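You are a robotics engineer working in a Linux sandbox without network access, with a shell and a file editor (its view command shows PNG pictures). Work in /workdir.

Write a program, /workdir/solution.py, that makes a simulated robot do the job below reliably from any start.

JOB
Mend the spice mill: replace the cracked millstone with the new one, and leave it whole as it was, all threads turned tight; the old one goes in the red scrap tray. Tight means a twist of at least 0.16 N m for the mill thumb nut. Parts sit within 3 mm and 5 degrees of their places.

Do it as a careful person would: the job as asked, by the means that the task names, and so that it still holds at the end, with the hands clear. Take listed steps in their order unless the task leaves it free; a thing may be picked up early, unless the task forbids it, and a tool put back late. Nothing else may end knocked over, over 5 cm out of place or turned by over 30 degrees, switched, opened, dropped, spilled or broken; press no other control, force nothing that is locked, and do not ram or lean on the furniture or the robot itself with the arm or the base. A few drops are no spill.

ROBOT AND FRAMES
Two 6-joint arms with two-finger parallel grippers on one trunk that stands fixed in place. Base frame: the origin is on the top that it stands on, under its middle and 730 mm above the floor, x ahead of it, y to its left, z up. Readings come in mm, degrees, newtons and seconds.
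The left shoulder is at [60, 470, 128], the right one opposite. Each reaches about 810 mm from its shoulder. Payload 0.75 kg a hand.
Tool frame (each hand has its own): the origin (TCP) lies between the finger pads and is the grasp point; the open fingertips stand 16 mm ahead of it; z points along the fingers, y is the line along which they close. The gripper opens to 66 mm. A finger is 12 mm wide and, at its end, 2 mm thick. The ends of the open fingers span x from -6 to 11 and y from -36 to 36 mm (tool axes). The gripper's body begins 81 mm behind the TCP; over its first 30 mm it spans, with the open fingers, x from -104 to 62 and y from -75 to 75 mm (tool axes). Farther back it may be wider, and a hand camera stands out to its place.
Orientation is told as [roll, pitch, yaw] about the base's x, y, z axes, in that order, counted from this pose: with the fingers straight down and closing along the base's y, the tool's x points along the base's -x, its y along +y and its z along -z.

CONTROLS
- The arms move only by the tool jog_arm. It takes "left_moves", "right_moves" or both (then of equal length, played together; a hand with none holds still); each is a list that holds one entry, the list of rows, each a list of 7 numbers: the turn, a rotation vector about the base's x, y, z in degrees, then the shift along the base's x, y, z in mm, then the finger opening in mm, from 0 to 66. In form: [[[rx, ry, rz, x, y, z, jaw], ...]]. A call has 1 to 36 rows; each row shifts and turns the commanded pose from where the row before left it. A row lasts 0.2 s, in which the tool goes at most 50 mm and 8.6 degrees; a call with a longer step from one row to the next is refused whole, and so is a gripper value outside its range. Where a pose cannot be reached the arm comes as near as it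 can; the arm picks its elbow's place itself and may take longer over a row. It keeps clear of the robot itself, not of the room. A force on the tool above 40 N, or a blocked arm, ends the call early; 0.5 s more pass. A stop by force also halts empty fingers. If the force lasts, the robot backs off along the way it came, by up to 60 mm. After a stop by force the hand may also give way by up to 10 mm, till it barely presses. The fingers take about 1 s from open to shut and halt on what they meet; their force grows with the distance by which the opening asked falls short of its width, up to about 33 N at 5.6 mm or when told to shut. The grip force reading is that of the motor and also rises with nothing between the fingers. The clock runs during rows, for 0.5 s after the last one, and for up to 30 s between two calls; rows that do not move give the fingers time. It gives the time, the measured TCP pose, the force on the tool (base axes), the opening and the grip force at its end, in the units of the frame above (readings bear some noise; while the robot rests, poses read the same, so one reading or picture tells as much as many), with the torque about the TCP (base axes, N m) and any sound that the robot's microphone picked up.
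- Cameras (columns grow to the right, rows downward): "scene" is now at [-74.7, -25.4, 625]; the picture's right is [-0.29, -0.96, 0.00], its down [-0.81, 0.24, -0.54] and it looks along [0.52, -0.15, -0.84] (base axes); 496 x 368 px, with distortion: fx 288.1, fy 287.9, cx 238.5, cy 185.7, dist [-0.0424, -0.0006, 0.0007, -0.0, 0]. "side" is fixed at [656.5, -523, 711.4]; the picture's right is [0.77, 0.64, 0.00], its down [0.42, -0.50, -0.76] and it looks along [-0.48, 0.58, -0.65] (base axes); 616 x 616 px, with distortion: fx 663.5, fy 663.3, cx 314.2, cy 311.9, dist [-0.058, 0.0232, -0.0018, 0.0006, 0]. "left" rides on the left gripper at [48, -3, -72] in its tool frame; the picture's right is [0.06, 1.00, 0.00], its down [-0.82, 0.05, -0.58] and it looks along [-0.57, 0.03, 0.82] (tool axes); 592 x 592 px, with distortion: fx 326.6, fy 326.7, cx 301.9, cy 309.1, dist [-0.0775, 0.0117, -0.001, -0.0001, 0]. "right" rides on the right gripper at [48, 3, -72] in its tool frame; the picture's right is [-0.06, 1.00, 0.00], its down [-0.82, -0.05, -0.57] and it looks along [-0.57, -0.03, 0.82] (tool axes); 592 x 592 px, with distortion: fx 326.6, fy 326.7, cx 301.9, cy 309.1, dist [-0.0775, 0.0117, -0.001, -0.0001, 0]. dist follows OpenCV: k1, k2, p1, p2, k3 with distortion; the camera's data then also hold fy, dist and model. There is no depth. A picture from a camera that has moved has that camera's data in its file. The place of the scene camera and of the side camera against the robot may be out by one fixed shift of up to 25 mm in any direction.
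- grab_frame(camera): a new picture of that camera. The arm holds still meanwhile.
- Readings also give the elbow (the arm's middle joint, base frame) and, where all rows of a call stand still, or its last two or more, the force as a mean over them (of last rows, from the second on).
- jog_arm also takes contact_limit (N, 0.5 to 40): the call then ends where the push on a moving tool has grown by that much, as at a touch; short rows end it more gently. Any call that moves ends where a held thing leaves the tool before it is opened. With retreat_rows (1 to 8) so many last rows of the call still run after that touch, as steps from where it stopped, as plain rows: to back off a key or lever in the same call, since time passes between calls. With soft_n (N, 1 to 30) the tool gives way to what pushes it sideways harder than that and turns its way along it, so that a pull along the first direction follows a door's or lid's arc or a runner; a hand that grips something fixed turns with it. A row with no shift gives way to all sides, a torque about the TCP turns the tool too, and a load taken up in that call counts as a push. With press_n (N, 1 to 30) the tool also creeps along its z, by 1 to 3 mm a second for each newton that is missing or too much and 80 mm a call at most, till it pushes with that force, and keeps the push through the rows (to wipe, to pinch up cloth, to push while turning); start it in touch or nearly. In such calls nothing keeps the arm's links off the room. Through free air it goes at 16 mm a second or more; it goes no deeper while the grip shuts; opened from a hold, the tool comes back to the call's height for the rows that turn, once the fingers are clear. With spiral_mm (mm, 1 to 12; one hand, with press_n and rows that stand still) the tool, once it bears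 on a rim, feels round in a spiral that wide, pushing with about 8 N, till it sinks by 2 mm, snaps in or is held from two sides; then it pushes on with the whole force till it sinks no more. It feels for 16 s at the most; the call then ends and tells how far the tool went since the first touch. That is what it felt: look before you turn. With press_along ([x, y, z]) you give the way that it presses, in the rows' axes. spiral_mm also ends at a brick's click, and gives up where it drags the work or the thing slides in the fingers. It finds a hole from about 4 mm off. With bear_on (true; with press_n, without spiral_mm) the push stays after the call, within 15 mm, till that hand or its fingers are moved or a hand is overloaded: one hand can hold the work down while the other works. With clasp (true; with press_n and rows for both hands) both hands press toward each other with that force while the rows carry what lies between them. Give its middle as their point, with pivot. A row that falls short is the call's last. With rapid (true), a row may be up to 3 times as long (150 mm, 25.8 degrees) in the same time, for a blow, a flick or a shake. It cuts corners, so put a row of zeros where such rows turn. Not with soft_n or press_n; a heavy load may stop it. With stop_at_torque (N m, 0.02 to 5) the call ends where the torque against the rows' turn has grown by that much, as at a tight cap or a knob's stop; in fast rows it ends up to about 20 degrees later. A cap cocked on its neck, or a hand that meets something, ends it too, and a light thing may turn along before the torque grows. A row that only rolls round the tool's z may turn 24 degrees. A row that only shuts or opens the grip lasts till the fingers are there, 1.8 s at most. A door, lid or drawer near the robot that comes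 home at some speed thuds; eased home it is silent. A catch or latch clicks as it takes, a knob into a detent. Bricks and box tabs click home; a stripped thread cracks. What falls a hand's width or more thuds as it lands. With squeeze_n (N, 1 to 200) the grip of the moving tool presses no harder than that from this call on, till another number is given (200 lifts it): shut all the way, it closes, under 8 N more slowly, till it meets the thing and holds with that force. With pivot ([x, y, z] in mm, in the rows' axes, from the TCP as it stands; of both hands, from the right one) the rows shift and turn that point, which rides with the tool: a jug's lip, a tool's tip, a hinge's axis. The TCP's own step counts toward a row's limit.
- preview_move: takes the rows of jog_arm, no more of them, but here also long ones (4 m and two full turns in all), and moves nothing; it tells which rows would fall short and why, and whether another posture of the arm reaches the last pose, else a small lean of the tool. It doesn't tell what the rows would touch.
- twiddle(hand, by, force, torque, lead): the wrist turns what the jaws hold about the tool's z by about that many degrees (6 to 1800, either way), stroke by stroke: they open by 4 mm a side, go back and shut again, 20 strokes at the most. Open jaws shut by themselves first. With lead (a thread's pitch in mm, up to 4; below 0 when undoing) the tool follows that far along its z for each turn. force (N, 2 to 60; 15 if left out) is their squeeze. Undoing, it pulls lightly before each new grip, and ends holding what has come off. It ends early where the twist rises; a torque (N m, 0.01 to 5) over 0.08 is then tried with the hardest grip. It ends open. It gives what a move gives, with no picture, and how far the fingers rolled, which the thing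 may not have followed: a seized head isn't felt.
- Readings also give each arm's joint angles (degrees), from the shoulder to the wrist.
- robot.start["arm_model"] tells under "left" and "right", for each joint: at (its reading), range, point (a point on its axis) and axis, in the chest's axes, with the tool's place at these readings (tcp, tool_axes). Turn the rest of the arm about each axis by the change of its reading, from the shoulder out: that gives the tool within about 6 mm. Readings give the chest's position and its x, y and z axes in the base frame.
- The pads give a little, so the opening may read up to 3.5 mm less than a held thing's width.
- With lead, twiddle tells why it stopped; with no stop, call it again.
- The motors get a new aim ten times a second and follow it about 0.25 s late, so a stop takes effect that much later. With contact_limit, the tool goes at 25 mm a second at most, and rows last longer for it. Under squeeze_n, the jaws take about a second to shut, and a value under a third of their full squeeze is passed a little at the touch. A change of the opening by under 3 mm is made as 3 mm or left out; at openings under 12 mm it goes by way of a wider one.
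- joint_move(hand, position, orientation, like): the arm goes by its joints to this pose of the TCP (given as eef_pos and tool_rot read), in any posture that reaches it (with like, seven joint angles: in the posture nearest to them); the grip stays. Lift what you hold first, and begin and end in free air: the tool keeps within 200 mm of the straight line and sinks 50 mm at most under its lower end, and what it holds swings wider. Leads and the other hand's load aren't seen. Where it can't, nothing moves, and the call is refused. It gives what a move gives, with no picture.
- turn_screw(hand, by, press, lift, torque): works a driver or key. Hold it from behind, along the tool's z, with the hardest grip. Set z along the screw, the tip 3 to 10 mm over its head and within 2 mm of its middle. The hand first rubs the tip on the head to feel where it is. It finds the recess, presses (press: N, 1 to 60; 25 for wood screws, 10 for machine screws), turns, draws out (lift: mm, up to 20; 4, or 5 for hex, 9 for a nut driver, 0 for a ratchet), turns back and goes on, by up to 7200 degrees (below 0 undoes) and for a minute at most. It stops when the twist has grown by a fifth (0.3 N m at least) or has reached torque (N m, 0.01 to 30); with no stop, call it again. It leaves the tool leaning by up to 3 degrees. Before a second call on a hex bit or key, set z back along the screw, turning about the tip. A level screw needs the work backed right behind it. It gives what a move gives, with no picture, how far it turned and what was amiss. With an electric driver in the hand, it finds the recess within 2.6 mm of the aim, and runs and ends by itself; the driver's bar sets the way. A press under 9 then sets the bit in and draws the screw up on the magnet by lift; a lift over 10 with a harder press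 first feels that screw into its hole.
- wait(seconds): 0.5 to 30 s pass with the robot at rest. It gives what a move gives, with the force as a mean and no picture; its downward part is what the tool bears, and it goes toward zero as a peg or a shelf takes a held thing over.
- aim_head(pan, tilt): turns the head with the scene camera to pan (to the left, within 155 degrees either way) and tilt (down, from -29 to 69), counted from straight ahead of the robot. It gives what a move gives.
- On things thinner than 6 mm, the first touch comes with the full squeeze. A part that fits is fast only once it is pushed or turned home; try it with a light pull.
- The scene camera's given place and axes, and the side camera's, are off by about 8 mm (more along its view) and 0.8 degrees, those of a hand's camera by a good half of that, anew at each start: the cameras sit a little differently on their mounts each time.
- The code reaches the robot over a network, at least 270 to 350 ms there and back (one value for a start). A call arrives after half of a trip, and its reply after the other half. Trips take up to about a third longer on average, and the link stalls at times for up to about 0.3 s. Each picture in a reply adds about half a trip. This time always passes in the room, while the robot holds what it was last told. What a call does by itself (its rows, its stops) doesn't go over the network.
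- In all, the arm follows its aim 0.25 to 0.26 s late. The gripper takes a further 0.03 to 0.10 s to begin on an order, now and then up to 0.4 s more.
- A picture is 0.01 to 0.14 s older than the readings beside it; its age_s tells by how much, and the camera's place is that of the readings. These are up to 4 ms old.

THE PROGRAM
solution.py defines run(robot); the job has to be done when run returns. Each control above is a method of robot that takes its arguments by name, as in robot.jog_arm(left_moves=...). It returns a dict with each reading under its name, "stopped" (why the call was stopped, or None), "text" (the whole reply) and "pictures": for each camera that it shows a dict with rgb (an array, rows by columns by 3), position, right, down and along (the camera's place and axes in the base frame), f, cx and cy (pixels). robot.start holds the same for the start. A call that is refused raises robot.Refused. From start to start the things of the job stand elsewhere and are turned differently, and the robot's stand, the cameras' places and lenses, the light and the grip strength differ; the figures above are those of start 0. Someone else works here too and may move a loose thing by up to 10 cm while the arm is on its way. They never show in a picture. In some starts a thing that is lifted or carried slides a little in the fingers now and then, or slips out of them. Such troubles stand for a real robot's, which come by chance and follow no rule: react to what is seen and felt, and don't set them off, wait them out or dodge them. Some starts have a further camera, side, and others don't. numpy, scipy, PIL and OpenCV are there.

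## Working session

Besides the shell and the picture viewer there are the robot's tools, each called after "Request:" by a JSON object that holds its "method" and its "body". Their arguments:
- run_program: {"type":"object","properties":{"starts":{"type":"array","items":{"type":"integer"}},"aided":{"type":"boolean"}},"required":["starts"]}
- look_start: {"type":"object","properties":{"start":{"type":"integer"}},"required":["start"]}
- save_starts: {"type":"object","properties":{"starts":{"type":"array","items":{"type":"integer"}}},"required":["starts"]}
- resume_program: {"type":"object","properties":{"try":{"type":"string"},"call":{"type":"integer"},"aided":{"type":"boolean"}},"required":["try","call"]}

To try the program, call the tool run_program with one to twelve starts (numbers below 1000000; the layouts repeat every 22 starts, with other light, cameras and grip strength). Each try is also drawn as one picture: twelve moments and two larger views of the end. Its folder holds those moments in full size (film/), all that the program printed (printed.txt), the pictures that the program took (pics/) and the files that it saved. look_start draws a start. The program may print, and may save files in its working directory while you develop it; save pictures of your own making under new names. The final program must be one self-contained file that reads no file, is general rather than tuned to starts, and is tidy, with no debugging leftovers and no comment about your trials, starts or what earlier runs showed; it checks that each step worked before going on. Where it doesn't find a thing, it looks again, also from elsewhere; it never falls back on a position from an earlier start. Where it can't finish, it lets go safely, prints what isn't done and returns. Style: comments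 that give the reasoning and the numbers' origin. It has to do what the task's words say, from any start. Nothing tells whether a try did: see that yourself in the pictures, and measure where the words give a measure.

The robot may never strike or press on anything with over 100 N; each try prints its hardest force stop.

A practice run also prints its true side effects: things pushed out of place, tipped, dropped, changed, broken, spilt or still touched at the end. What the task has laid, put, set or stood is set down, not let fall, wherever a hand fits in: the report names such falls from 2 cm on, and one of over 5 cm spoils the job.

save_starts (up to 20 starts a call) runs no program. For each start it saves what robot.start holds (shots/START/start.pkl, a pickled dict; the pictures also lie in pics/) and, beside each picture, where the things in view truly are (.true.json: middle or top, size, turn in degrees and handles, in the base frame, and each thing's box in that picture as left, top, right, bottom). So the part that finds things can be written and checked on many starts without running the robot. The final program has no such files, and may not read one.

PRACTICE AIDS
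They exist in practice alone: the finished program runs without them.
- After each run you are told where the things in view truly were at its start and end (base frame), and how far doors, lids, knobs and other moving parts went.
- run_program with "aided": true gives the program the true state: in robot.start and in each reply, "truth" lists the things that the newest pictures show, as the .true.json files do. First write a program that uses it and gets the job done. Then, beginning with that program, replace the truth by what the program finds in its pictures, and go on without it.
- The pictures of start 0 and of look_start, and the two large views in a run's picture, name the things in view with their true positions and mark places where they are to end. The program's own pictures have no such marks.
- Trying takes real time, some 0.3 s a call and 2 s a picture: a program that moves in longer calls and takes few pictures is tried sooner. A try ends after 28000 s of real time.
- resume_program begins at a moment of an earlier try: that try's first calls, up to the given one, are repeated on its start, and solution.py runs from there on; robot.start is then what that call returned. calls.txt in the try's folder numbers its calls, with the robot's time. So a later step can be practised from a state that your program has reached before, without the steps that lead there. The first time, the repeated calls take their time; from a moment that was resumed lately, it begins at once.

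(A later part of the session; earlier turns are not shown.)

```bash
cd /workdir; ls; ls tmp src; wc -l src/*.py; cat tmp/ksim.py
```

```text
pics
runs
shots
solution.py
src
start0
tmp
src:
a_geom.py
b_shape.py
c_parts.py
d_view.py
e_hand.py
f_scene.py
g_job.py
h_astray.py
i_job.py

tmp:
a0.txt
a1.txt
any1.py
any2.py
any3.py
any4.py
any_024_start0.pkl
any_024_start1.pkl
any_024_start2.pkl
any_024_start4.pkl
anyd.py
anyp.py
ba.out
ba.py
ba2.py
ba3.py
base.py
cal1.pkl
cal1.py
cal2.py
col.py
ctl0.py
dev.py
drops.pkl
drops.py
e1.py
e2.py
e3.py
e4.py
e5.py
e6.py
e7.py
e8.py
e9.py
fing.py
first.py
fr.py
g1.out
g2.out
geo1.py
grab.py
harness.py
ident.py
ident2.py
ident3.py
j1.py
j2.py
j3.py
k1.py
k2.py
kin0.py
ksim.py
lay.pkl
lay.py
m.png
m1.png
m2.png
map1.py
map2.py
map3.py
mk.py
mont.py
names.py
o.sh
p1.py
p2.py
p3.py
pcommon.py
q.py
raw.py
replay.py
rp1.py
s1.py
s2.py
s3.py
scenes.png
sides.png
smoke.py
som.py
som_021_start0.pkl
som_021_start1.pkl
som_021_start12.pkl
som_021_start13.pkl
som_021_start14.pkl
som_021_start2.pkl
som_021_start3.pkl
som_021_start5.pkl
som_021_start7.pkl
som_021_start9.pkl
spots.py
src_v1
src_v2
src_v3
src_v4
src_v5
sub.py
t1.py
t2.py
t3.py
t4.py
t_plan.py
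th.pkl
tile.py
v.sh
vis0.py
x_drop.py
x_map.py
x_mix.py
x_none.py
x_slip.py
x_survey.py
   100 src/a_geom.py
   185 src/b_shape.py
    83 src/c_parts.py
   194 src/d_view.py
   343 src/e_hand.py
    76 src/f_scene.py
   521 src/g_job.py
   185 src/h_astray.py
   424 src/i_job.py
  2111 total
# kinematic stand-in for the robot, to test the planning.  usage: ksim.py mode seeds [-v]
import os; os.environ['OMP_NUM_THREADS']=os.environ['OPENBLAS_NUM_THREADS']='1'
from dev import *
import copy, traceback, io, contextlib
cv2.setNumThreads(1)
LAY=pickle.load(open('/workdir/tmp/lay.pkl','rb'))
FILL={(13,'red scrap tray'):(526,108,43),(16,'leaflet'):(-219,20,98),(19,'millstone board'):(85,-214,91),(19,'leaflet'):(-221,-46,74),(12,'leaflet'):(-200,0,90),(15,'leaflet'):(-200,-30,90),(18,'leaflet'):(-220,0,90)}
VERB='-v' in sys.argv; S=None
def dbg(*a):
    if VERB and not any(a[0].startswith(k) for k in (' lower',' rise',' again',' tighten',' stroke',' regrip','  centre',' approach',' opened',' close')): print(f'[{S.n} {S.clock:.0f}]',*[round(float(x),1) if isinstance(x,(float,np.floating)) else x for x in a])
def fz(h): return ''
def tru(n): return ''
BOARD=Shape([Prism(polygon(4,130),0,10,(0,10))],10)
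class Tent:
    def gaps(s,p): return np.max([abs(p[:,0])-210,(abs(p[:,1])-96*(1-p[:,2]/265))*0.94,p[:,2]-265],0)
    def solid(s,p): return s.gaps(p.reshape(-1,3)).reshape(p.shape[:-1])<0
    def edges(s,eye): return [line((-210,y,z),(210,y,z),100) for y,z in ((-96,0),(96,0),(0,265))]+[(np.array([(x,y,z) for x in(-210,210) for y,z in ((-96,0),(96,0),(0,265))],float),np.zeros((6,3)))]
TENT=Shape([Tent()],265)
RPOST=Shape([cylinder(46,92),(cylinder(20,640),pose(rotation=POST_AXIS))],640); RFOOT=Shape([cylinder(118,88),cylinder(40,200)],200)
SLIM=np.array([*itertools.product((-24,0,18),(-75,-50,-25,25,50,75),(-81,-111)),*itertools.product((-111,-85,-55),(-22,0,22),(-89,-114)),(66,0,-72),(66,0,-83),*itertools.product((-20,20),(-20,20),(-160,-210))],float)
def pts(shape): return np.vstack([p for p,_ in shape.edges(1000*UP)])
class Overtime(BaseException): pass
class Sim:
    class Refused(Exception): pass
    def __init__(s,seed,mode):
        rng=s.rng=np.random.default_rng(seed); l=s.l=seed%20; lay=s.lay=LAY[l]; s.start=lay['start']; s.mode=mode
        def get(n):
            t=lay['T'].get(n); x,y,a=(*t['centre'][:2],t['yaw']) if t else FILL[l,n]; return upright((x,y,0),a)
        for k in range(300):
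            s.mill,stone,s.board,s.tray,s.leaf=[get(n) for n in ('spice mill base','new millstone','millstone board','red scrap tray','leaflet')]
            if seed<20: break
            jit=lambda at,d,a: upright(at[:3,3]+rng.uniform(-d,d,3)*[1,1,0],yaw_of(at)+rng.uniform(-a,a))
            s.mill=jit(s.mill,30,30 if seed%3 else 180); s.tray=jit(s.tray,35,30); b=jit(s.board,35,30); stone=b@upright((*rng.uniform(-55,55,2),0),rng.uniform(0,360)); s.board=b; s.leaf=jit(s.leaf,30,15)
            things=[(BASE,s.mill),(TRAY,s.tray),(BOARD,s.board),(TENT,s.leaf)]; robot=[(POST,np.eye(4))]+[(FOOT,pose((60,y,0))) for y in(-470,470)]
            ok=all(b_.gaps(carry(inverse(q)@p,pts(a))).min()>12 for i,(a,p) in enumerate(things) for b_,q in things[i+1:]+robot)
            ok=ok and all(b_.gaps(carry(inverse(q)@stone,pts(STONE))).min()>15 for b_,q in things[:2]+things[3:]+robot) and TENT.gaps(carry(inverse(s.leaf),[s.mill[:3,3]]))[0]>170
            if ok and all(lay['top'][cell_of(p[:3,3])] for p in(s.mill,s.tray,stone)) and length(s.mill[:3,3])>128: break
        s.arms={h:Arm(s.start,h) for h in('left','right')}; s.q={}; s.cmd={}; s.act={}; s.w={}; s.held={}; s.force={}; s.tw={}; s.qa={}
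        for h,a in s.arms.items():
            s.qa[h]=s.q[h]=np.array(s.start[h+'_joint angles'])[Arm.MOVING]*a.sense; s.act[h]=s.cmd[h]=a.forward(s.q[h])[0]; s.w[h]=66.; s.held[h]=None; s.force[h]=0; s.tw[h]=0
        s.stone=stone; s.n=0; s.clock=0; s.notes={}; s.err=np.r_[rng.normal(0,9,2),0]; s.slips=0; s.moved=False; s.events=[]
        s.scene=View(lay['scene']); s.views={h:View(s.start['pictures'][h]) for h in s.arms}
    def bind(s,j):
        s.j=j; s.at={p:s.mill@upright(p.seat*UP,0) for p in j.fitted}; s.on=list(j.fitted); s.at[j.new_stone]=s.stone
        d=-BOARD.gaps(carry(inverse(s.board),[s.stone[:3,3]-30*UP]))[0]
        if d>0: s.at[j.new_stone]=raised(s.stone,10)
        elif d>-35:
            away=(s.stone-s.board)[:3,3]; s.at[j.new_stone]=nudged(raised(s.stone,6),np.r_[0,0,0,9*heading(bearing(away)+90)],s.stone[:3,3])
        s.nut=j.nut.seat-0.1; s.threaded=True
    def note(s,k,v=0):
        if k not in s.notes or v<s.notes[k][0]: s.notes[k]=(round(float(v)),s.n)
    def things(s,skip=()):
        return [('mill',BASE,s.mill),('tray',WALLS,s.tray),('leaflet',TENT,s.leaf),('board',BOARD,s.board)]+[(p.name,p.shape,a) for p,a in s.at.items() if p not in skip]
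    def floor(s,p,at):
        if length((at-s.mill)[:2,3])<7 and tilt_of(at)<8 and at[2,3]>p.seat-9: return (THREAD_START if p is s.j.nut else p.seat)-at[2,3]
        f=p.shape.foot(at)
        return (4 if (abs(carry(inverse(s.tray),f)[:2])<(76,66)).all() else 10 if BOARD.gaps(carry(inverse(s.board),[f-50*UP]))[0]<0 else 0)-f[2]
    def settle(s,p,at):
        if length((at-s.mill)[:2,3])<7 and tilt_of(at)<8 and p.seat-9<at[2,3]<172:
            s.at[p]=upright(s.mill[:3,3]+(s.nut if p is s.j.nut and s.threaded else THREAD_START if p is s.j.nut else p.seat)*UP,yaw_of(at)); s.on+=[p]*(p not in s.on); return
        up=at[2,:3]; opts=[UP]+[p.shape.laid(np.zeros(3),t,0,sp)[2,:3] if p is s.j.crank else np.r_[np.sin(np.radians(t))*heading(bearing(up))[:2],np.cos(np.radians(t))] for t,sp in p.rests]
        u=max(opts,key=lambda o:o@up); w=at[:3,:3]@u; ang=np.degrees(np.arccos(np.clip(w[2],-1,1))); ax=np.cross(w,UP)
        if ang>22: s.note('toppled '+p.name,-ang)
        at=nudged(at,np.r_[0,0,0,ax/(length(ax)+1e-9)*ang],p.shape.foot(at)); s.at[p]=raised(at,s.floor(p,at))
    def free_place(s,p,near,spread,lying):
        for k in range(400):
            t,sp=p.rests[s.rng.integers(len(p.rests))] if lying and p.rests else (0,0)
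            place=near*[1,1,0]+np.r_[s.rng.normal(0,spread+k/3,2),0]; at=p.shape.laid(place,t,s.rng.uniform(0,360),sp); at=raised(at,s.floor(p,at)); P=carry(at,pts(p.shape))
            obs=[(b,q) for n,b,q in s.things([p]) if n!='board']+[(POST,np.eye(4))]+[(FOOT,pose((60,y,0))) for y in(-470,470)]
            if s.lay['top'][cell_of(place)] and all(b.gaps(carry(inverse(q),P)).min()>2 for b,q in obs) and BASE.gaps(carry(inverse(s.mill),[place]))[0]>0: return at
    def reply(s,stopped=None,text=''):
        o=dict(stopped=stopped,text=text,clock=s.clock,pictures={})
        if s.clock>4200: raise Overtime()
        for h,a in s.arms.items():
            T=s.act[h]; q=s.qa[h]*a.sense
            o.update({h+'_eef_pos':T[:3,3].tolist(),h+'_tool_rot':Rotation.from_matrix(T[:3,:3]@FINGERS_DOWN).as_euler('xyz',degrees=True).tolist(),h+'_joint angles':[*q[:2],0,*q[2:]],h+'_width':s.w[h],h+'_wrist_force':[0,0,s.force[h]],h+'_wrist_torque':(T[:3,2]*s.tw[h]).tolist(),h+'_grip_force':0})
        return o
    def selfgap(s,h,T):
        P=carry(T,np.vstack([Fingers(s.w[h]).hull(),SLIM])); return min(RPOST.gaps(P).min(),*(RFOOT.gaps(P-[60,y,0]).min() for y in(-470,470)))
    def clash(s,h,T,q):
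        p=s.held[h] and s.held[h][0]; F=carry(T,Fingers(s.w[h]).hull()); B=carry(T,SLIM); a=s.arms[h]
        wrist=carry(T,[0,0,-200]); out=heading(q[0]); elbow=a.shoulder+305*(np.sin(np.radians(q[1]+11.3))*out+np.cos(np.radians(q[1]+11.3))*UP); A=np.linspace(elbow,wrist,8)
        L=carry(s.at[p],pts(p.shape)[::4]) if p else None
        for n,b,at in s.things([p]):
            if length((at-T)[:2,3])>260 and n!='leaflet': continue
            inv=inverse(at); g=b.gaps(carry(inv,np.vstack([F,B])))
            if g[:len(F)].min()<-1.5 and b.solid(carry(inv,F)).any(): s.note('fingers/'+n,g[:len(F)].min())
            if g[len(F):].min()<2: s.note('body/'+n,g[len(F):].min())
            if n=='leaflet' and b.gaps(carry(inv,A)).min()<35: s.note('arm/leaflet',b.gaps(carry(inv,A)).min()-35)
            if p and length((s.at[p]-s.mill)[:2,3])>8 and b.solid(carry(inv,L)).sum()>2 and not(n=='board' and s.at[p][2,3]>3): s.note(p.name+'/'+n,b.gaps(carry(inv,L)).min())
        if p and RPOST.gaps(L).min()<0: s.note(p.name+'/post',RPOST.gaps(L).min())
        if min(F[:,2].min(),B[:,2].min())<-1.5: s.note('hand/table',min(F[:,2].min(),B[:,2].min()))
    def place(s,h):
        a=s.arms[h]; T=s.cmd[h]; T=raised(T,-length((T[:3,3]-a.shoulder)[:2])**2/20000); s.force[h]=0
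        if s.held[h]:
            p,g=s.held[h]
            if p is s.j.nut and s.threaded: s.force[h]=float(np.clip(3*(s.nut-(T@g)[2,3]),-16,0)); s.at[p]=upright(s.mill[:3,3]+s.nut*UP)
            else:
                pen=s.floor(p,T@g); s.force[h]=-2
                if pen>0 and not s.fresh: T=raised(T,pen); s.force[h]=3*pen
                s.at[p]=T@g
                if s.at[p][2,3]>p.shape.height+SPINDLE_TOP or length((s.at[p]-s.mill)[:2,3])>8: s.on=[x for x in s.on if x is not p]
                s.fresh=s.fresh and pen>-1
        s.act[h]=T
    def jog_arm(s,left_moves=None,right_moves=None,**k):
        h='left' if left_moves else 'right'; rows=(left_moves or right_moves)[0]; a=s.arms[h]; s.n+=1; s.clock+=0.95+0.2*len(rows); text=''; stopped=None
        assert len(rows)<=36
        for i,r in enumerate(rows):
            assert length(np.array(r[3:6]))<=50 and length(np.array(r[:3]))<=24.01
            T=pose(s.cmd[h][:3,3]+r[3:6],turn(r[:3])@s.cmd[h][:3,:3]); q=a.solve(T,s.q[h])
            big=length(np.array(r[3:6]))>5 or length(np.array(r[:3]))>2 or i==len(rows)-1
            if (q<a.range[:,0]).any() or (q>a.range[:,1]).any() or abs(gap_between(a.forward(q)[0],T)).max()>2 or big and s.selfgap(h,T)<0:
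                text='out of reach'; s.note('SHORT '+('body' if s.selfgap(h,T)<0 else 'joint')); dbg(' sim short',q,s.selfgap(h,T),T[:3,3]); break
            roll=q[5]-s.q[h][5]; s.cmd[h],s.q[h]=T,q; p=s.held[h] and s.held[h][0]
            if p is s.j.nut and p and length((s.at[p]-s.mill)[:2,3])<5:
                if not s.threaded and roll>1 and s.at[p][2,3]<THREAD_START+1: s.threaded=True; s.nut=THREAD_START
                if s.threaded:
                    s.nut-=roll*PITCH/360; s.tw[h]=-0.01*max(0,p.seat-s.nut)*360/PITCH
                    if s.nut>THREAD_START: s.threaded=False; s.held[h]=p,inverse(s.act[h])@upright(s.mill[:3,3]+THREAD_START*UP); s.fresh=True
            if big:
                s.place(h); s.clash(h,s.act[h],q)
                if p and s.mode in('slip','all') and s.slips<3 and not(p is s.j.nut and s.threaded) and s.force[h]<0 and s.floor(p,s.at[p])<-12 and s.rng.random()<length(np.array(r[3:6]))/5000:
                    s.slips+=1; s.held[h]=None; at=s.at[p]; s.w[h]=0
                    if length((at-s.mill)[:2,3])<7 and at[2,3]<172: s.settle(p,at)
                    else: s.on=[x for x in s.on if x is not p]; s.at[p]=s.free_place(p,at[:3,3],25,s.rng.random()<0.6)
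                    s.events.append(f'slip {p.name[-6:]} {s.at[p][:2,3].round()} {tilt_of(s.at[p]):.0f} @{s.n}'); dbg('SIM',s.events[-1]); stopped='the held thing left the tool'; s.cmd[h]=s.act[h]; s.q[h]=a.solve(s.cmd[h],q); break
        jaw=rows[-1][6]
        if s.held[h] and jaw>s.w[h]+1:
            p=s.held[h][0]; fall=-s.floor(p,s.at[p]) if not(p is s.j.nut and s.threaded) else 0; s.held[h]=None; s.settle(p,s.at[p]); s.tw[h]=0
            if fall>15: s.note('dropped '+p.name,-fall)
        if not s.held[h] and not stopped:
            if jaw==0 and s.w[h]>0:
                pad=carry(s.act[h],PAD); c=[(length(carry(at,hd)-pad),p,w) for p,at in s.at.items() for hd,w in [(p.hold*UP,p.width)]+[(KNOB,20)]*(p is s.j.crank)]
                d,p,w=min(c,key=lambda x:x[0]+50*(x[1] is not s.j.nut and s.j.nut in s.on and x[1] in s.on)); s.w[h]=0
                if d<11: s.held[h]=p,inverse(s.act[h])@s.at[p]; s.w[h]=w; s.fresh=True
            else: s.w[h]=jaw
        s.place(h); s.qa[h]=a.solve(s.act[h],s.q[h])
        return s.reply(stopped,text)
    def joint_move(s,hand,**k):
        s.n+=1; s.clock+=1; s.cmd[hand]=s.act[hand]; s.q[hand]=s.qa[hand]; s.place(hand); s.qa[hand]=s.arms[hand].solve(s.act[hand],s.q[hand]); return s.reply()
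    def aim_head(s,**k): return s.reply()
    def shadow(s,shape,at):
        eye=s.scene.at[:3,3]; P=carry(at,pts(shape))-s.err; P[:,2]=np.minimum(P[:,2],560); G=eye+(P-eye)*(eye[2]/(eye[2]-P[:,2:]))
        m=np.zeros(GROUND.shape[:2],np.uint8); c=np.round((G[:,:2]-GROUND[0,0,:2])/CELL).astype(np.int32)[:,::-1]; cv2.fillConvexPoly(m,cv2.convexHull(np.ascontiguousarray(c)),1); return m>0
    def plan(s):
        s.n+=1; s.clock+=1.5; bare=s.lay['top']>0
        cyl=lambda r,z0,z1: Shape([Marks([ring(r,z0),ring(r,z1)])],z1)
        for b,at in [(b,at) for n,b,at in s.things() if n not in('tray','mill')]+[(TRAY,s.tray),(Shape(BASE.bodies[:2],1),s.mill),(cyl(46,30,52),s.mill),(cyl(5,52,163),s.mill),(cyl(50,0,70),np.eye(4)),(cyl(20,0,560),pose(rotation=POST_AXIS))]+[(c,pose((60,y,0))) for y in(-470,470) for c in(cyl(105,0,20),cyl(55,0,330))]+[(cyl(55,0,70),pose((-70,y,0))) for y in(-470,470)]:
            bare=bare&~s.shadow(b,at)
        class P: pass
        P.bare=cv2.morphologyEx(bare.astype(np.uint8),cv2.MORPH_OPEN,disc(10))>0; return P
    def sees(s,view,p,blinds=()):
        at=s.at[p]; own=len(view.outline(p.shape,at,blinds)[0])
        others=[(b,q) for n,b,q in s.things([p]) if n not in('board',) and length((q-at)[:2,3])<230]
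        return own>30 and len(view.outline(p.shape,at,others)[0])>0.55*own,own
def patch():
    def look(hand):
        S.n+=1; S.clock+=1.5; v=copy.copy(S.views[hand.side]); v.at=hand.camera_for(hand.state); v.blinds=[(Fingers(hand.width+(2 if hand.load else 0)),hand.at)]; return v
    Hand.look=look
    def survey(j):
        for hand in j.hands:
            if not hand.load: j.rest(hand)
        return S.plan()
    def find_things(j):
        j.bare=survey(j).bare; j.leaflet=room_round(S.shadow(TENT,S.leaf)&S.scene.holds(S.scene.project(GROUND))); j.inland=room_round(S.lay['top']==0); e=pose(-S.err)
        j.mill,j.tray,j.new_stone.at=e@upright(S.mill[:3,3],wrap(yaw_of(S.mill),90)),e@S.tray,e@flat(S.at[j.new_stone])
    def see_mill(j,view,doubt=3.0,without=()):
        n=len(view.outline(j.mill_shape(without),j.hand.mill)[0])
        if n<60 or length((j.hand.mill-S.mill)[:2,3])>2.5*doubt+5: dbg(' sim: mill not seen',n); return False
        j.hand.state[12:]=*S.mill[:2,3],wrap(yaw_of(S.mill),90); return True
    def see_part(j,view,p,guess,within,yaws=(0,),blinds=(),slant=3,least=.6):
        at=S.at[p]; m=p.shape.height/2*UP; d=carry(at,m)-carry(guess,m)
        ok=length(d[:2])<within*1.2+7 and abs(d[2])<14 and at[:3,2]@guess[:3,2]>np.cos(np.radians(10+slant)) and S.sees(view,p,blinds)[0]
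        if not ok: dbg(' sim: not seen',p.name,d,S.sees(view,p,blinds))
        return Fit(at.copy(),.85,100,.7) if ok else None
    def see_on_mill(j,view,p,yaws=(0,)):
        f=see_part(j,view,p,j.hand.mill@p.on_mill,3,yaws,[(j.mill_shape([p]),j.hand.mill)])
        if f: p.on_mill=inverse(j.hand.mill)@f.at
        return f
    def see_load(j):
        h=j.hand; p=h.load; v=h.look()
        if not S.held[h.side] or S.held[h.side][0] is not p: raise Trouble(f'the {p.name} is not in the hand')
        h.grip,h.held_width=inverse(h.at)@S.at[p],h.width; v.blinds.append((p.shape,S.at[p])); return v
    def see_tray(j,view,within):
        n=len(view.outline(TRAY,j.tray)[0]); ok=length((j.tray-S.tray)[:2,3])<within*1.2+7
        if ok and n>15: j.tray=S.tray.copy()
        return ok or n<=15
    def credible(j,view,p,fit): return bool(fit) and view.in_sight(carry(fit.at,p.shape.stuff),view.blinds+[(j.mill_shape([p]),j.hand.mill)]).mean()>.4 and j.leaflet[cell_of(p.shape.foot(fit.at)-j.shift)]>0
    def see_anyhow(j,view,p,place,within,heights):
        S.clock+=12; f=Fit(S.at[p].copy(),.8,100,.65)
        return f if abs((p.shape.foot(f.at)-place)[:2]).max()<within+8 and S.sees(view,p)[0] and credible(j,view,p,f) else None
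    pick_up=Job.pick_up
    def moving(j,p,*a):
        if S.mode in('move','all') and not S.moved and S.rng.random()<.25:
            S.moved=True; at=S.free_place(p,S.at[p][:3,3]+S.rng.uniform(40,100)*heading(S.rng.uniform(0,360)),3,False)
            if length((at-S.at[p])[:2,3])<105 and tilt_of(S.at[p])<12: S.at[p]=at; S.events.append(f'move {p.name[-6:]} {at[:2,3].round()} @{S.n}'); dbg('SIM',S.events[-1])
        return pick_up(j,p,*a)
    for f in (survey,find_things,see_mill,see_part,see_on_mill,see_load,see_tray,credible,see_anyhow): setattr(Job,f.__name__,f)
    Job.see_fingers=lambda j,v:True; Job.pick_up=moving
    init=Job.__init__
    def bound(j,r): init(j,r); r.bind(j)
    Job.__init__=bound
def one(seed,mode):
    global S
    S=Sim(seed,mode); out=io.StringIO(); t=time.time()
    if VERB: print('mill',S.mill[:2,3],yaw_of(S.mill),'stone',S.stone[:2,3],'tray',S.tray[:2,3],'leaf',S.leaf[:2,3],yaw_of(S.leaf))
    try:
        with contextlib.redirect_stdout(sys.stdout if VERB else out): run(S)
    except Overtime: print('OVERTIME',file=out)
    except Exception: print(traceback.format_exc()[-500:],file=out)
    j=S.j; ok=set(S.on)==set(j.parts)-{j.old_stone} and S.threaded and S.nut<j.nut.seat-.06 and length((S.at[j.old_stone]-S.tray)[:2,3])<40 and abs(wrap(yaw_of(S.at[j.crank])-yaw_of(S.mill)))<5
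    lines=[l.replace('Trouble: ','').replace('the ','')[:60] for l in out.getvalue().split('\n') if l and 'mended' not in l]; lines=[f'{k}'+(f' x{n}' if (n:=len(list(g)))>1 else '') for k,g in itertools.groupby(lines)]
    print(seed,'L%d'%S.l,'ok' if ok else 'FAIL',f'{S.clock:.0f}s',S.notes or '',S.events or '',lines[:9] or '',flush=True)
patch()
if __name__=='__main__':
    for part in sys.argv[2].split(','):
        a=[int(x) for x in part.split(':')]
        for seed in range(*a) if len(a)>1 else a: one(seed,sys.argv[1])
```

```bash
cd /workdir; cat src/a_geom.py src/b_shape.py src/c_parts.py
```

```text
import functools
import itertools

import cv2
import numpy as np
from scipy.optimize import lsq_linear
from scipy.spatial.transform import Rotation

# --------------------------------------------------------------------------
# Geometry.  Millimetres and degrees throughout; a pose is a 4 x 4 matrix.
# --------------------------------------------------------------------------

UP = np.array([0.0, 0.0, 1.0])
FINGERS_DOWN = np.diag([-1.0, 1.0, -1.0])   # the tool at roll = pitch = yaw = 0


class Trouble(Exception):
    """A step did not work out."""


class OutOfReach(Trouble):
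    """The arm would meet a stop or the robot's own body."""


def turn(vector):
    """Rotation matrix of a rotation vector."""
    return cv2.Rodrigues(np.radians(np.asarray(vector, float)))[0]


def turn_vector(matrix):
    return Rotation.from_matrix(matrix[:3, :3]).as_rotvec(degrees=True)


def pose(place=(0, 0, 0), rotation=None):
    matrix = np.eye(4)
    matrix[:3, 3] = place
    if rotation is not None:
        matrix[:3, :3] = rotation
    return matrix


def upright(place, yaw=0.0):
    return pose(place, turn([0, 0, yaw]))


def raised(matrix, height):
    """The pose moved up along the base's z."""
    return pose(height * UP) @ matrix


def flat(matrix):
    """The pose stood upright on the table."""
    return upright(matrix[:3, 3] * [1, 1, 0], yaw_of(matrix))


def inverse(matrix):
    back = matrix[:3, :3].T
    return pose(-back @ matrix[:3, 3], back)


def carry(matrix, points):
    return np.asarray(points, float) @ matrix[:3, :3].T + matrix[:3, 3]


def nudged(matrix, change, pivot):
    """The pose turned by change[3:] about a pivot, then shifted by change[:3]."""
    rotation = turn(change[3:])
    return pose(pivot - rotation @ pivot + change[:3], rotation) @ matrix


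def squared(matrix):
    """The nearest true rotation to a matrix of rounded numbers."""
    left, _, right = np.linalg.svd(matrix)
    return left @ right


def bearing(vector):
    return np.degrees(np.arctan2(vector[1], vector[0]))


def heading(angle):
    return np.array([np.cos(np.radians(angle)), np.sin(np.radians(angle)), 0.0])


def yaw_of(matrix):
    return bearing(matrix[:3, 0])


def tilt_of(matrix):
    return np.degrees(np.arccos(np.clip(matrix[2, 2], -1, 1)))


def wrap(angle, period=360.0):
    return (angle + period / 2) % period - period / 2


def length(vectors):
    return np.linalg.norm(vectors, axis=-1)


# --------------------------------------------------------------------------
# Shapes: where a part is solid, and which edges it shows to a camera.
# --------------------------------------------------------------------------

SKIN = 0.35   # solids are shrunk by this much so that they don't hide their own edges


def line(start, end, spacing=2.5):
    """Points and tangents along a straight edge."""
    start, end = np.array(start, float), np.array(end, float)
    count = max(3, int(length(end - start) / spacing))
    share = (np.arange(count) + 0.5) / count
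    return (start + share[:, None] * (end - start),
            np.tile((end - start) / length(end - start), (count, 1)))


def ring(radius, z, centre=(0, 0)):
    count = int(14 + 1.3 * radius)
    angle = np.arange(count) * 2 * np.pi / count
    cos, sin = np.cos(angle), np.sin(angle)
    return (np.column_stack([centre[0] + radius * cos, centre[1] + radius * sin, np.full(count, z)]),
            np.column_stack([-sin, cos, 0 * angle]))


class Lathe:
    """A turned body.  Its profile is a loop of (radius, z, marks): 'r' marks a
    corner that shows as a ring, 'w' an outer wall from there to the next corner."""

    def __init__(self, profile, centre=(0.0, 0.0)):
        self.profile, self.centre = profile, np.array(centre, float)
        corners = np.array([corner[:2] for corner in profile], float)
        self.corners, self.low = corners, corners[:, 1].min() - 1
        cells = (corners - [0, self.low]) * 8
        grid = np.zeros((int(cells[:, 1].max()) + 9, int(cells[:, 0].max()) + 9), np.uint8)
        cv2.fillPoly(grid, [np.round(cells).astype(np.int32)], 1)
        self.grid = cv2.distanceTransform(grid, cv2.DIST_L2, 3) > 8 * SKIN + 1

    def solid(self, points):
        radius = np.hypot(points[..., 0] - self.centre[0], points[..., 1] - self.centre[1])
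        column = np.minimum(radius * 8, self.grid.shape[1] - 1).astype(int)
        row = np.clip((points[..., 2] - self.low) * 8, 0, self.grid.shape[0] - 1).astype(int)
        return self.grid[row, column]

    def gaps(self, points):
        beyond = np.column_stack([length(points[:, :2] - self.centre), points[:, 2]])[:, None] - self.corners
        return np.maximum(beyond.max(2).min(1), self.low - points[:, 2])

    def edges(self, eye):
        found = []
        away = eye[:2] - self.centre
        for (r0, z0, marks), (r1, z1, _) in zip(self.profile, self.profile[1:] + self.profile[:1]):
            if 'r' in marks:
                found.append(ring(r0, z0, self.centre))
            if 'w' in marks:
                # A cone's outline is where the line of sight grazes it.
                cosine = (r0 + (r1 - r0) * (eye[2] - z0) / (z1 - z0)) / max(length(away), 1e-6)
                for sign in (1, -1) if abs(cosine) < 1 else ():
                    out = heading(bearing(away) + sign * np.degrees(np.arccos(cosine)))[:2]
                    found.append(line([*(self.centre + r0 * out), z0], [*(self.centre + r1 * out), z1]))
        return found


class Prism:
    """An upright prism on a convex outline (corners counter-clockwise).  Corners
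    that are rounded on the real part are left out of the edges by 'trim'."""

    def __init__(self, corners, z0, z1, levels, trim=0.0, spacing=2.5):
        self.corners, self.z0, self.z1 = np.array(corners, float), z0, z1
        ends = np.roll(self.corners, -1, 0)
        along = (ends - self.corners) / length(ends - self.corners)[:, None]
        self.normals = along[:, ::-1] * [1, -1]
        self.offsets = (self.normals * self.corners).sum(1)
        self.lines = [line([*a, z], [*b, z], spacing) for z in levels
                      for a, b in zip(self.corners + trim * along, ends - trim * along)]
        if not trim:
            self.lines += [line([*corner, z0], [*corner, z1], spacing) for corner in self.corners]

    def solid(self, points):
        within = (points[..., 2] > self.z0 + SKIN) & (points[..., 2] < self.z1 - SKIN)
        within[within] = (points[within][:, :2] @ self.normals.T < self.offsets - SKIN).all(-1)
        return within

    def gaps(self, points):
        return np.maximum((points[:, :2] @ self.normals.T - self.offsets).max(1), points[:, 2] - self.z1)

    def edges(self, eye):
        return self.lines


class Marks:
    """Edges with no body of their own: a hole's mouth, a printed spot."""

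    def __init__(self, lines):
        self.lines = lines

    def solid(self, points):
        return np.zeros(points.shape[:-1], bool)

    def gaps(self, points):
        return np.full(len(points), np.inf)

    def edges(self, eye):
        return self.lines


def polygon(sides, across_flats):
    """Corners of a regular polygon that has a flat facing along x."""
    radius = across_flats / 2 / np.cos(np.pi / sides)
    return radius * np.array([heading((k + 0.5) * 360 / sides)[:2] for k in range(sides)])


class Shape:
    """Bodies that move as one, each with its pose in the shape's frame."""

    def __init__(self, bodies, height):
        self.bodies = [body if isinstance(body, tuple) else (body, np.eye(4)) for body in bodies]
        self.height = height

    def solid(self, points):
        return np.any([body.solid(carry(inverse(at), points)) for body, at in self.bodies], 0)

    def gaps(self, points):
        """About how far the points are from the shape, with turned bodies taken as stacks of cylinders."""
        return np.min([body.gaps(carry(inverse(at), points)) for body, at in self.bodies], 0)

    def edges(self, eye):
        return [(carry(at, points), tangents @ at[:3, :3].T) for body, at in self.bodies
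                for points, tangents in body.edges(carry(inverse(at), eye))]

    def stuff(self):
        """A few hundred points spread through the shape's solid."""
        corners = np.vstack([points for points, _ in self.edges(1000 * UP)])
        points = np.random.default_rng(0).uniform(corners.min(0), corners.max(0), (6000, 3))
        return points[self.solid(points)][:300]

    def foot(self, at):
        """The point under the shape's middle at the height of its lowest edge."""
        points = carry(at, np.vstack([points for points, _ in self.edges(1000 * UP)]))
        return np.r_[(points.min(0) + points.max(0))[:2] / 2, points[:, 2].min()]

    def laid(self, place, tilt, towards, spin=0):
        """The pose in which it rests on a place with its top tilted towards a bearing."""
        at = pose(rotation=turn(tilt * heading(towards + 90)) @ turn((towards + spin) * UP))
        return pose(place - self.foot(at)) @ at


class Fingers:
    """Both fingers in the tool frame.  The corners were triangulated from hand
    camera pictures at several openings: the tip, 16 mm ahead of the TCP, spans
    x = -1.5 to 8.4; the inner face recedes by 1 in 10 and the back by 4.4 in 10."""

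    height = 0.0

    def __init__(self, opening):
        self.half = opening / 2

    def solid(self, points):
        x, y, back = points[..., 0], abs(points[..., 1]) - self.half, 16 - points[..., 2]
        bulge = np.clip(back - 38, 0, 12) * 1.2
        return ((back > -0.7) & (back < 75) & (y > 0.1 * back - 0.7) & (y < 2.2 + 0.46 * back + bulge)
                & (x > -2.3 - 0.37 * back) & (x < 9.2 + 0.2 * back + bulge))

    def edges(self, eye):
        edges = [line([7.0, 0, 16], [0.0, 0, 16], 1.0),
                 line([-2.25, 0.11, 13.9], [-25.8, 6.7, -50], 3.0),
                 line([8.7, 2.08, 14.3], [16.45, 19.5, -25], 2.0)]
        return [((points + [0, self.half, 0]) * [1, sign, 1], tangents * [1, sign, 1])
                for sign in (1, -1) for points, tangents in edges]

    def hull(self):
        """Points along the fingers' four long edges."""
        return np.array([(x, sign * (self.half + y), 16 - back) for back in (0, 4, 10, 18, 28, 40, 55, 70)
                         for x in (-1.5 - 0.37 * back, 8.4 + 0.2 * back)
                         for y in (0.1 * back, 2 + 0.46 * back) for sign in (1, -1)])


# Points round the rest of the gripper, from the task's figures: the fingers' rail, the mount
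# that stands out on one side, the camera on the other, and the wrist behind them.
GRIPPER = np.array([*itertools.product((-30, 0, 30), (-75, -45, 45, 75), (-81, -111)),
                    *itertools.product((-108, -80, -55), (-25, 0, 25), (-81, -111)),
                    *itertools.product((40, 64), (-12, 12), (-70,)),
                    *itertools.product((-35, 35), (-35, 35), (-160, -210))], float)


# --------------------------------------------------------------------------
# The parts.  Sizes come from fitting these models to hand camera pictures
# taken from all round.  Each origin is the middle of the part's underside.
# --------------------------------------------------------------------------

def hexagon(z0, z1, across_flats=15.1):
    return Prism(polygon(6, across_flats), z0, z1, (z0, z1), spacing=1.5)


def cylinder(radius, top):
    return Lathe([(0, 0, ''), (radius, 0, ''), (radius, top, ''), (0, top, '')])


# A square plinth with the fixed bed stone and the spindle.
BASE = Shape([Prism(polygon(4, 132), 0, 30.2, (0, 30.2), trim=10, spacing=6),
              Prism(polygon(4, 126.3), 30, 33.6, (33.6,), trim=10, spacing=6),
              Lathe([(0, 33, ''), (45.2, 33.6, 'rw'), (45.2, 49.6, 'r'), (43.2, 52, 'r'), (3.95, 52, 'w'),
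                     (3.95, 150, 'w'), (3.95, 162, ''), (3, 162.9, 'r'), (0, 162.9, '')])], 163)
STONE = Shape([Lathe([(4.4, 0, ''), (42, 0, 'rw'), (42, 18.1, 'r'), (40, 20.4, 'r'), (13, 20.4, 'rw'),
                      (13, 33, 'r'), (4.4, 33, '')]),
               hexagon(33, 41.1),
               Marks([ring(4.4, 41.1)] + [ring(3.1, 20.4, 17.1 * heading(60 * k)) for k in range(6)])], 41)
SLEEVE = Shape([Lathe([(4.5, 0, ''), (12.4, 0, 'rw'), (12.4, 8.8, 'r'), (10.05, 9.5, 'w'), (10.05, 54.4, 'r'),
                       (4.5, 54.4, '')]),
                hexagon(54.4, 65.7), Marks([ring(4.5, 65.7)])], 66)
HOOD = Shape([Lathe([(46.2, 0, 'r'), (49.8, 0, ''), (49.8, 2.1, 'r'), (47.9, 2.2, 'w'), (47.9, 41.3, 'r'),
                     (46.2, 44.9, 'rw'), (23, 54.5, 'rw'), (23, 67.5, 'r'), (20.9, 67.5, 'r'), (20.9, 53, 'r'),
                     (40, 36, '')])], 68)
HOPPER = Shape([Lathe([(16.3, 0, 'r'), (19, 0, 'rw'), (19, 10, ''), (23.1, 10, 'w'), (28.7, 17.8, 'rw'),
                       (28.7, 36.2, 'r'), (26.6, 36.2, 'r'), (26.6, 20.5, 'r'), (16.3, 11.4, 'r')])], 36)
# The crank's arm runs along its x, from the hub with the six-sided hole to the knob.
CRANK = Shape([Lathe([(9.3, 0, ''), (13.05, 0, 'rw'), (13.05, 12, 'r'), (9.3, 12, '')]),
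               Marks(Prism(polygon(6, 15.6), 12, 12, (12,), trim=0.3, spacing=1.5).lines),
               Prism([(10, -6.9), (76, -6.9), (76, 6.9), (10, 6.9)], 0, 4, ()),
               Marks([line((14, y, 4), (58, y, 4)) for y in (-6.9, 6.9)]),
               Lathe([(0, 4, ''), (6, 9, ''), (10, 17, 'w'), (10, 31.5, 'rw'), (5, 37, 'r'), (0, 37, '')], (66, 0))],
              12)
NUT = Shape([Lathe([(4.25, 0, ''), (10.8, 0, 'rw'), (10.8, 4.5, ''), (14.9, 4.5, 'rw'), (14.9, 13.5, ''),
                    (14.2, 14.8, 'r'), (4.25, 14.8, 'r')])], 15)
TRAY = Shape([Prism(polygon(4, 2) * [76, 66], 0, 12, (0,), trim=16, spacing=5),
              Prism(polygon(4, 2) * [79, 69], 12, 30, (30,), trim=16, spacing=5)], 30)

# Things that are only kept clear of: the tray's walls, the robot's post, which leans back,
# and the foot of an arm.  The last two are as large as preview_move takes them to be.
WALLS = Shape([Prism(polygon(4, 2) * size + sign * np.array(middle), 0, 30, ())
               for size, middle in (((79, 3), (0, 66)), ((3, 69), (76, 0))) for sign in (1, -1)], 30)
POST_AXIS = turn([0, -13.5, 0])
POST = Shape([cylinder(52, 90), (cylinder(22, 640), pose(rotation=POST_AXIS))], 640)
FOOT = Shape([cylinder(108, 78), cylinder(45, 200)], 200)

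# The least and the greatest tints (see View.tints) that each shape shows, glints and shade
# included.  The polished sleeve also mirrors the table.
BRASS = (0.18, -4, -1.2), (0.7, 0.05, 1)
TINTS = {STONE: ((0.03, 0.0, -0.6), (0.3, 0.4, 1)), SLEEVE: ((-0.15, -0.3, -1.3), (0.3, 0.4, 1.2)),
         HOOD: BRASS, NUT: BRASS, HOPPER: ((-4, 0.3, -2), (-0.05, 2, 1)), CRANK: ((0.04, -0.35, -2), (0.55, 0.35, 0.3))}

OPEN = 66.0   # the gripper's widest opening
SPINDLE_TOP = 163.0
TRAY_FLOOR = 4.0


class Part:
    """A loose part, how it is handled, and what is known about it.

    radius  half its greatest width
    seat    height of its underside on the mill
    hold    height on the part at which the pads take it
    width   its width there
    squeeze the grip in N: all there is for metal and stone, less for the thin hopper
    tight   heights of its underside at which it has to pass a close fit
    period  the turn after which it fits again (None for round parts)
    rests   the ways it can lie when it has fallen over: its tilt, and its turn about its own axis"""

    def __init__(self, name, shape, radius, seat, hold, width, squeeze, tight, period=None, rests=()):
        self.name, self.shape, self.radius, self.seat, self.hold = name, shape, radius, seat, hold
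        self.width, self.squeeze, self.tight, self.period, self.rests = width, squeeze, tight, period, rests
        self.opening = min(OPEN, width + 20)
        self.at = np.eye(4)             # where it was last seen off the mill
        self.on_mill = pose(seat * UP)  # its pose in the mill's frame
        self.hand = None                # the hand that has set it aside
        self.lost = False               # whether it has to be looked for, and perhaps stood up again
        self.awkward = False            # whether it lies where it cannot be taken in the usual way
        self.tried = []                 # poses of the tool in which picking it up has failed
```

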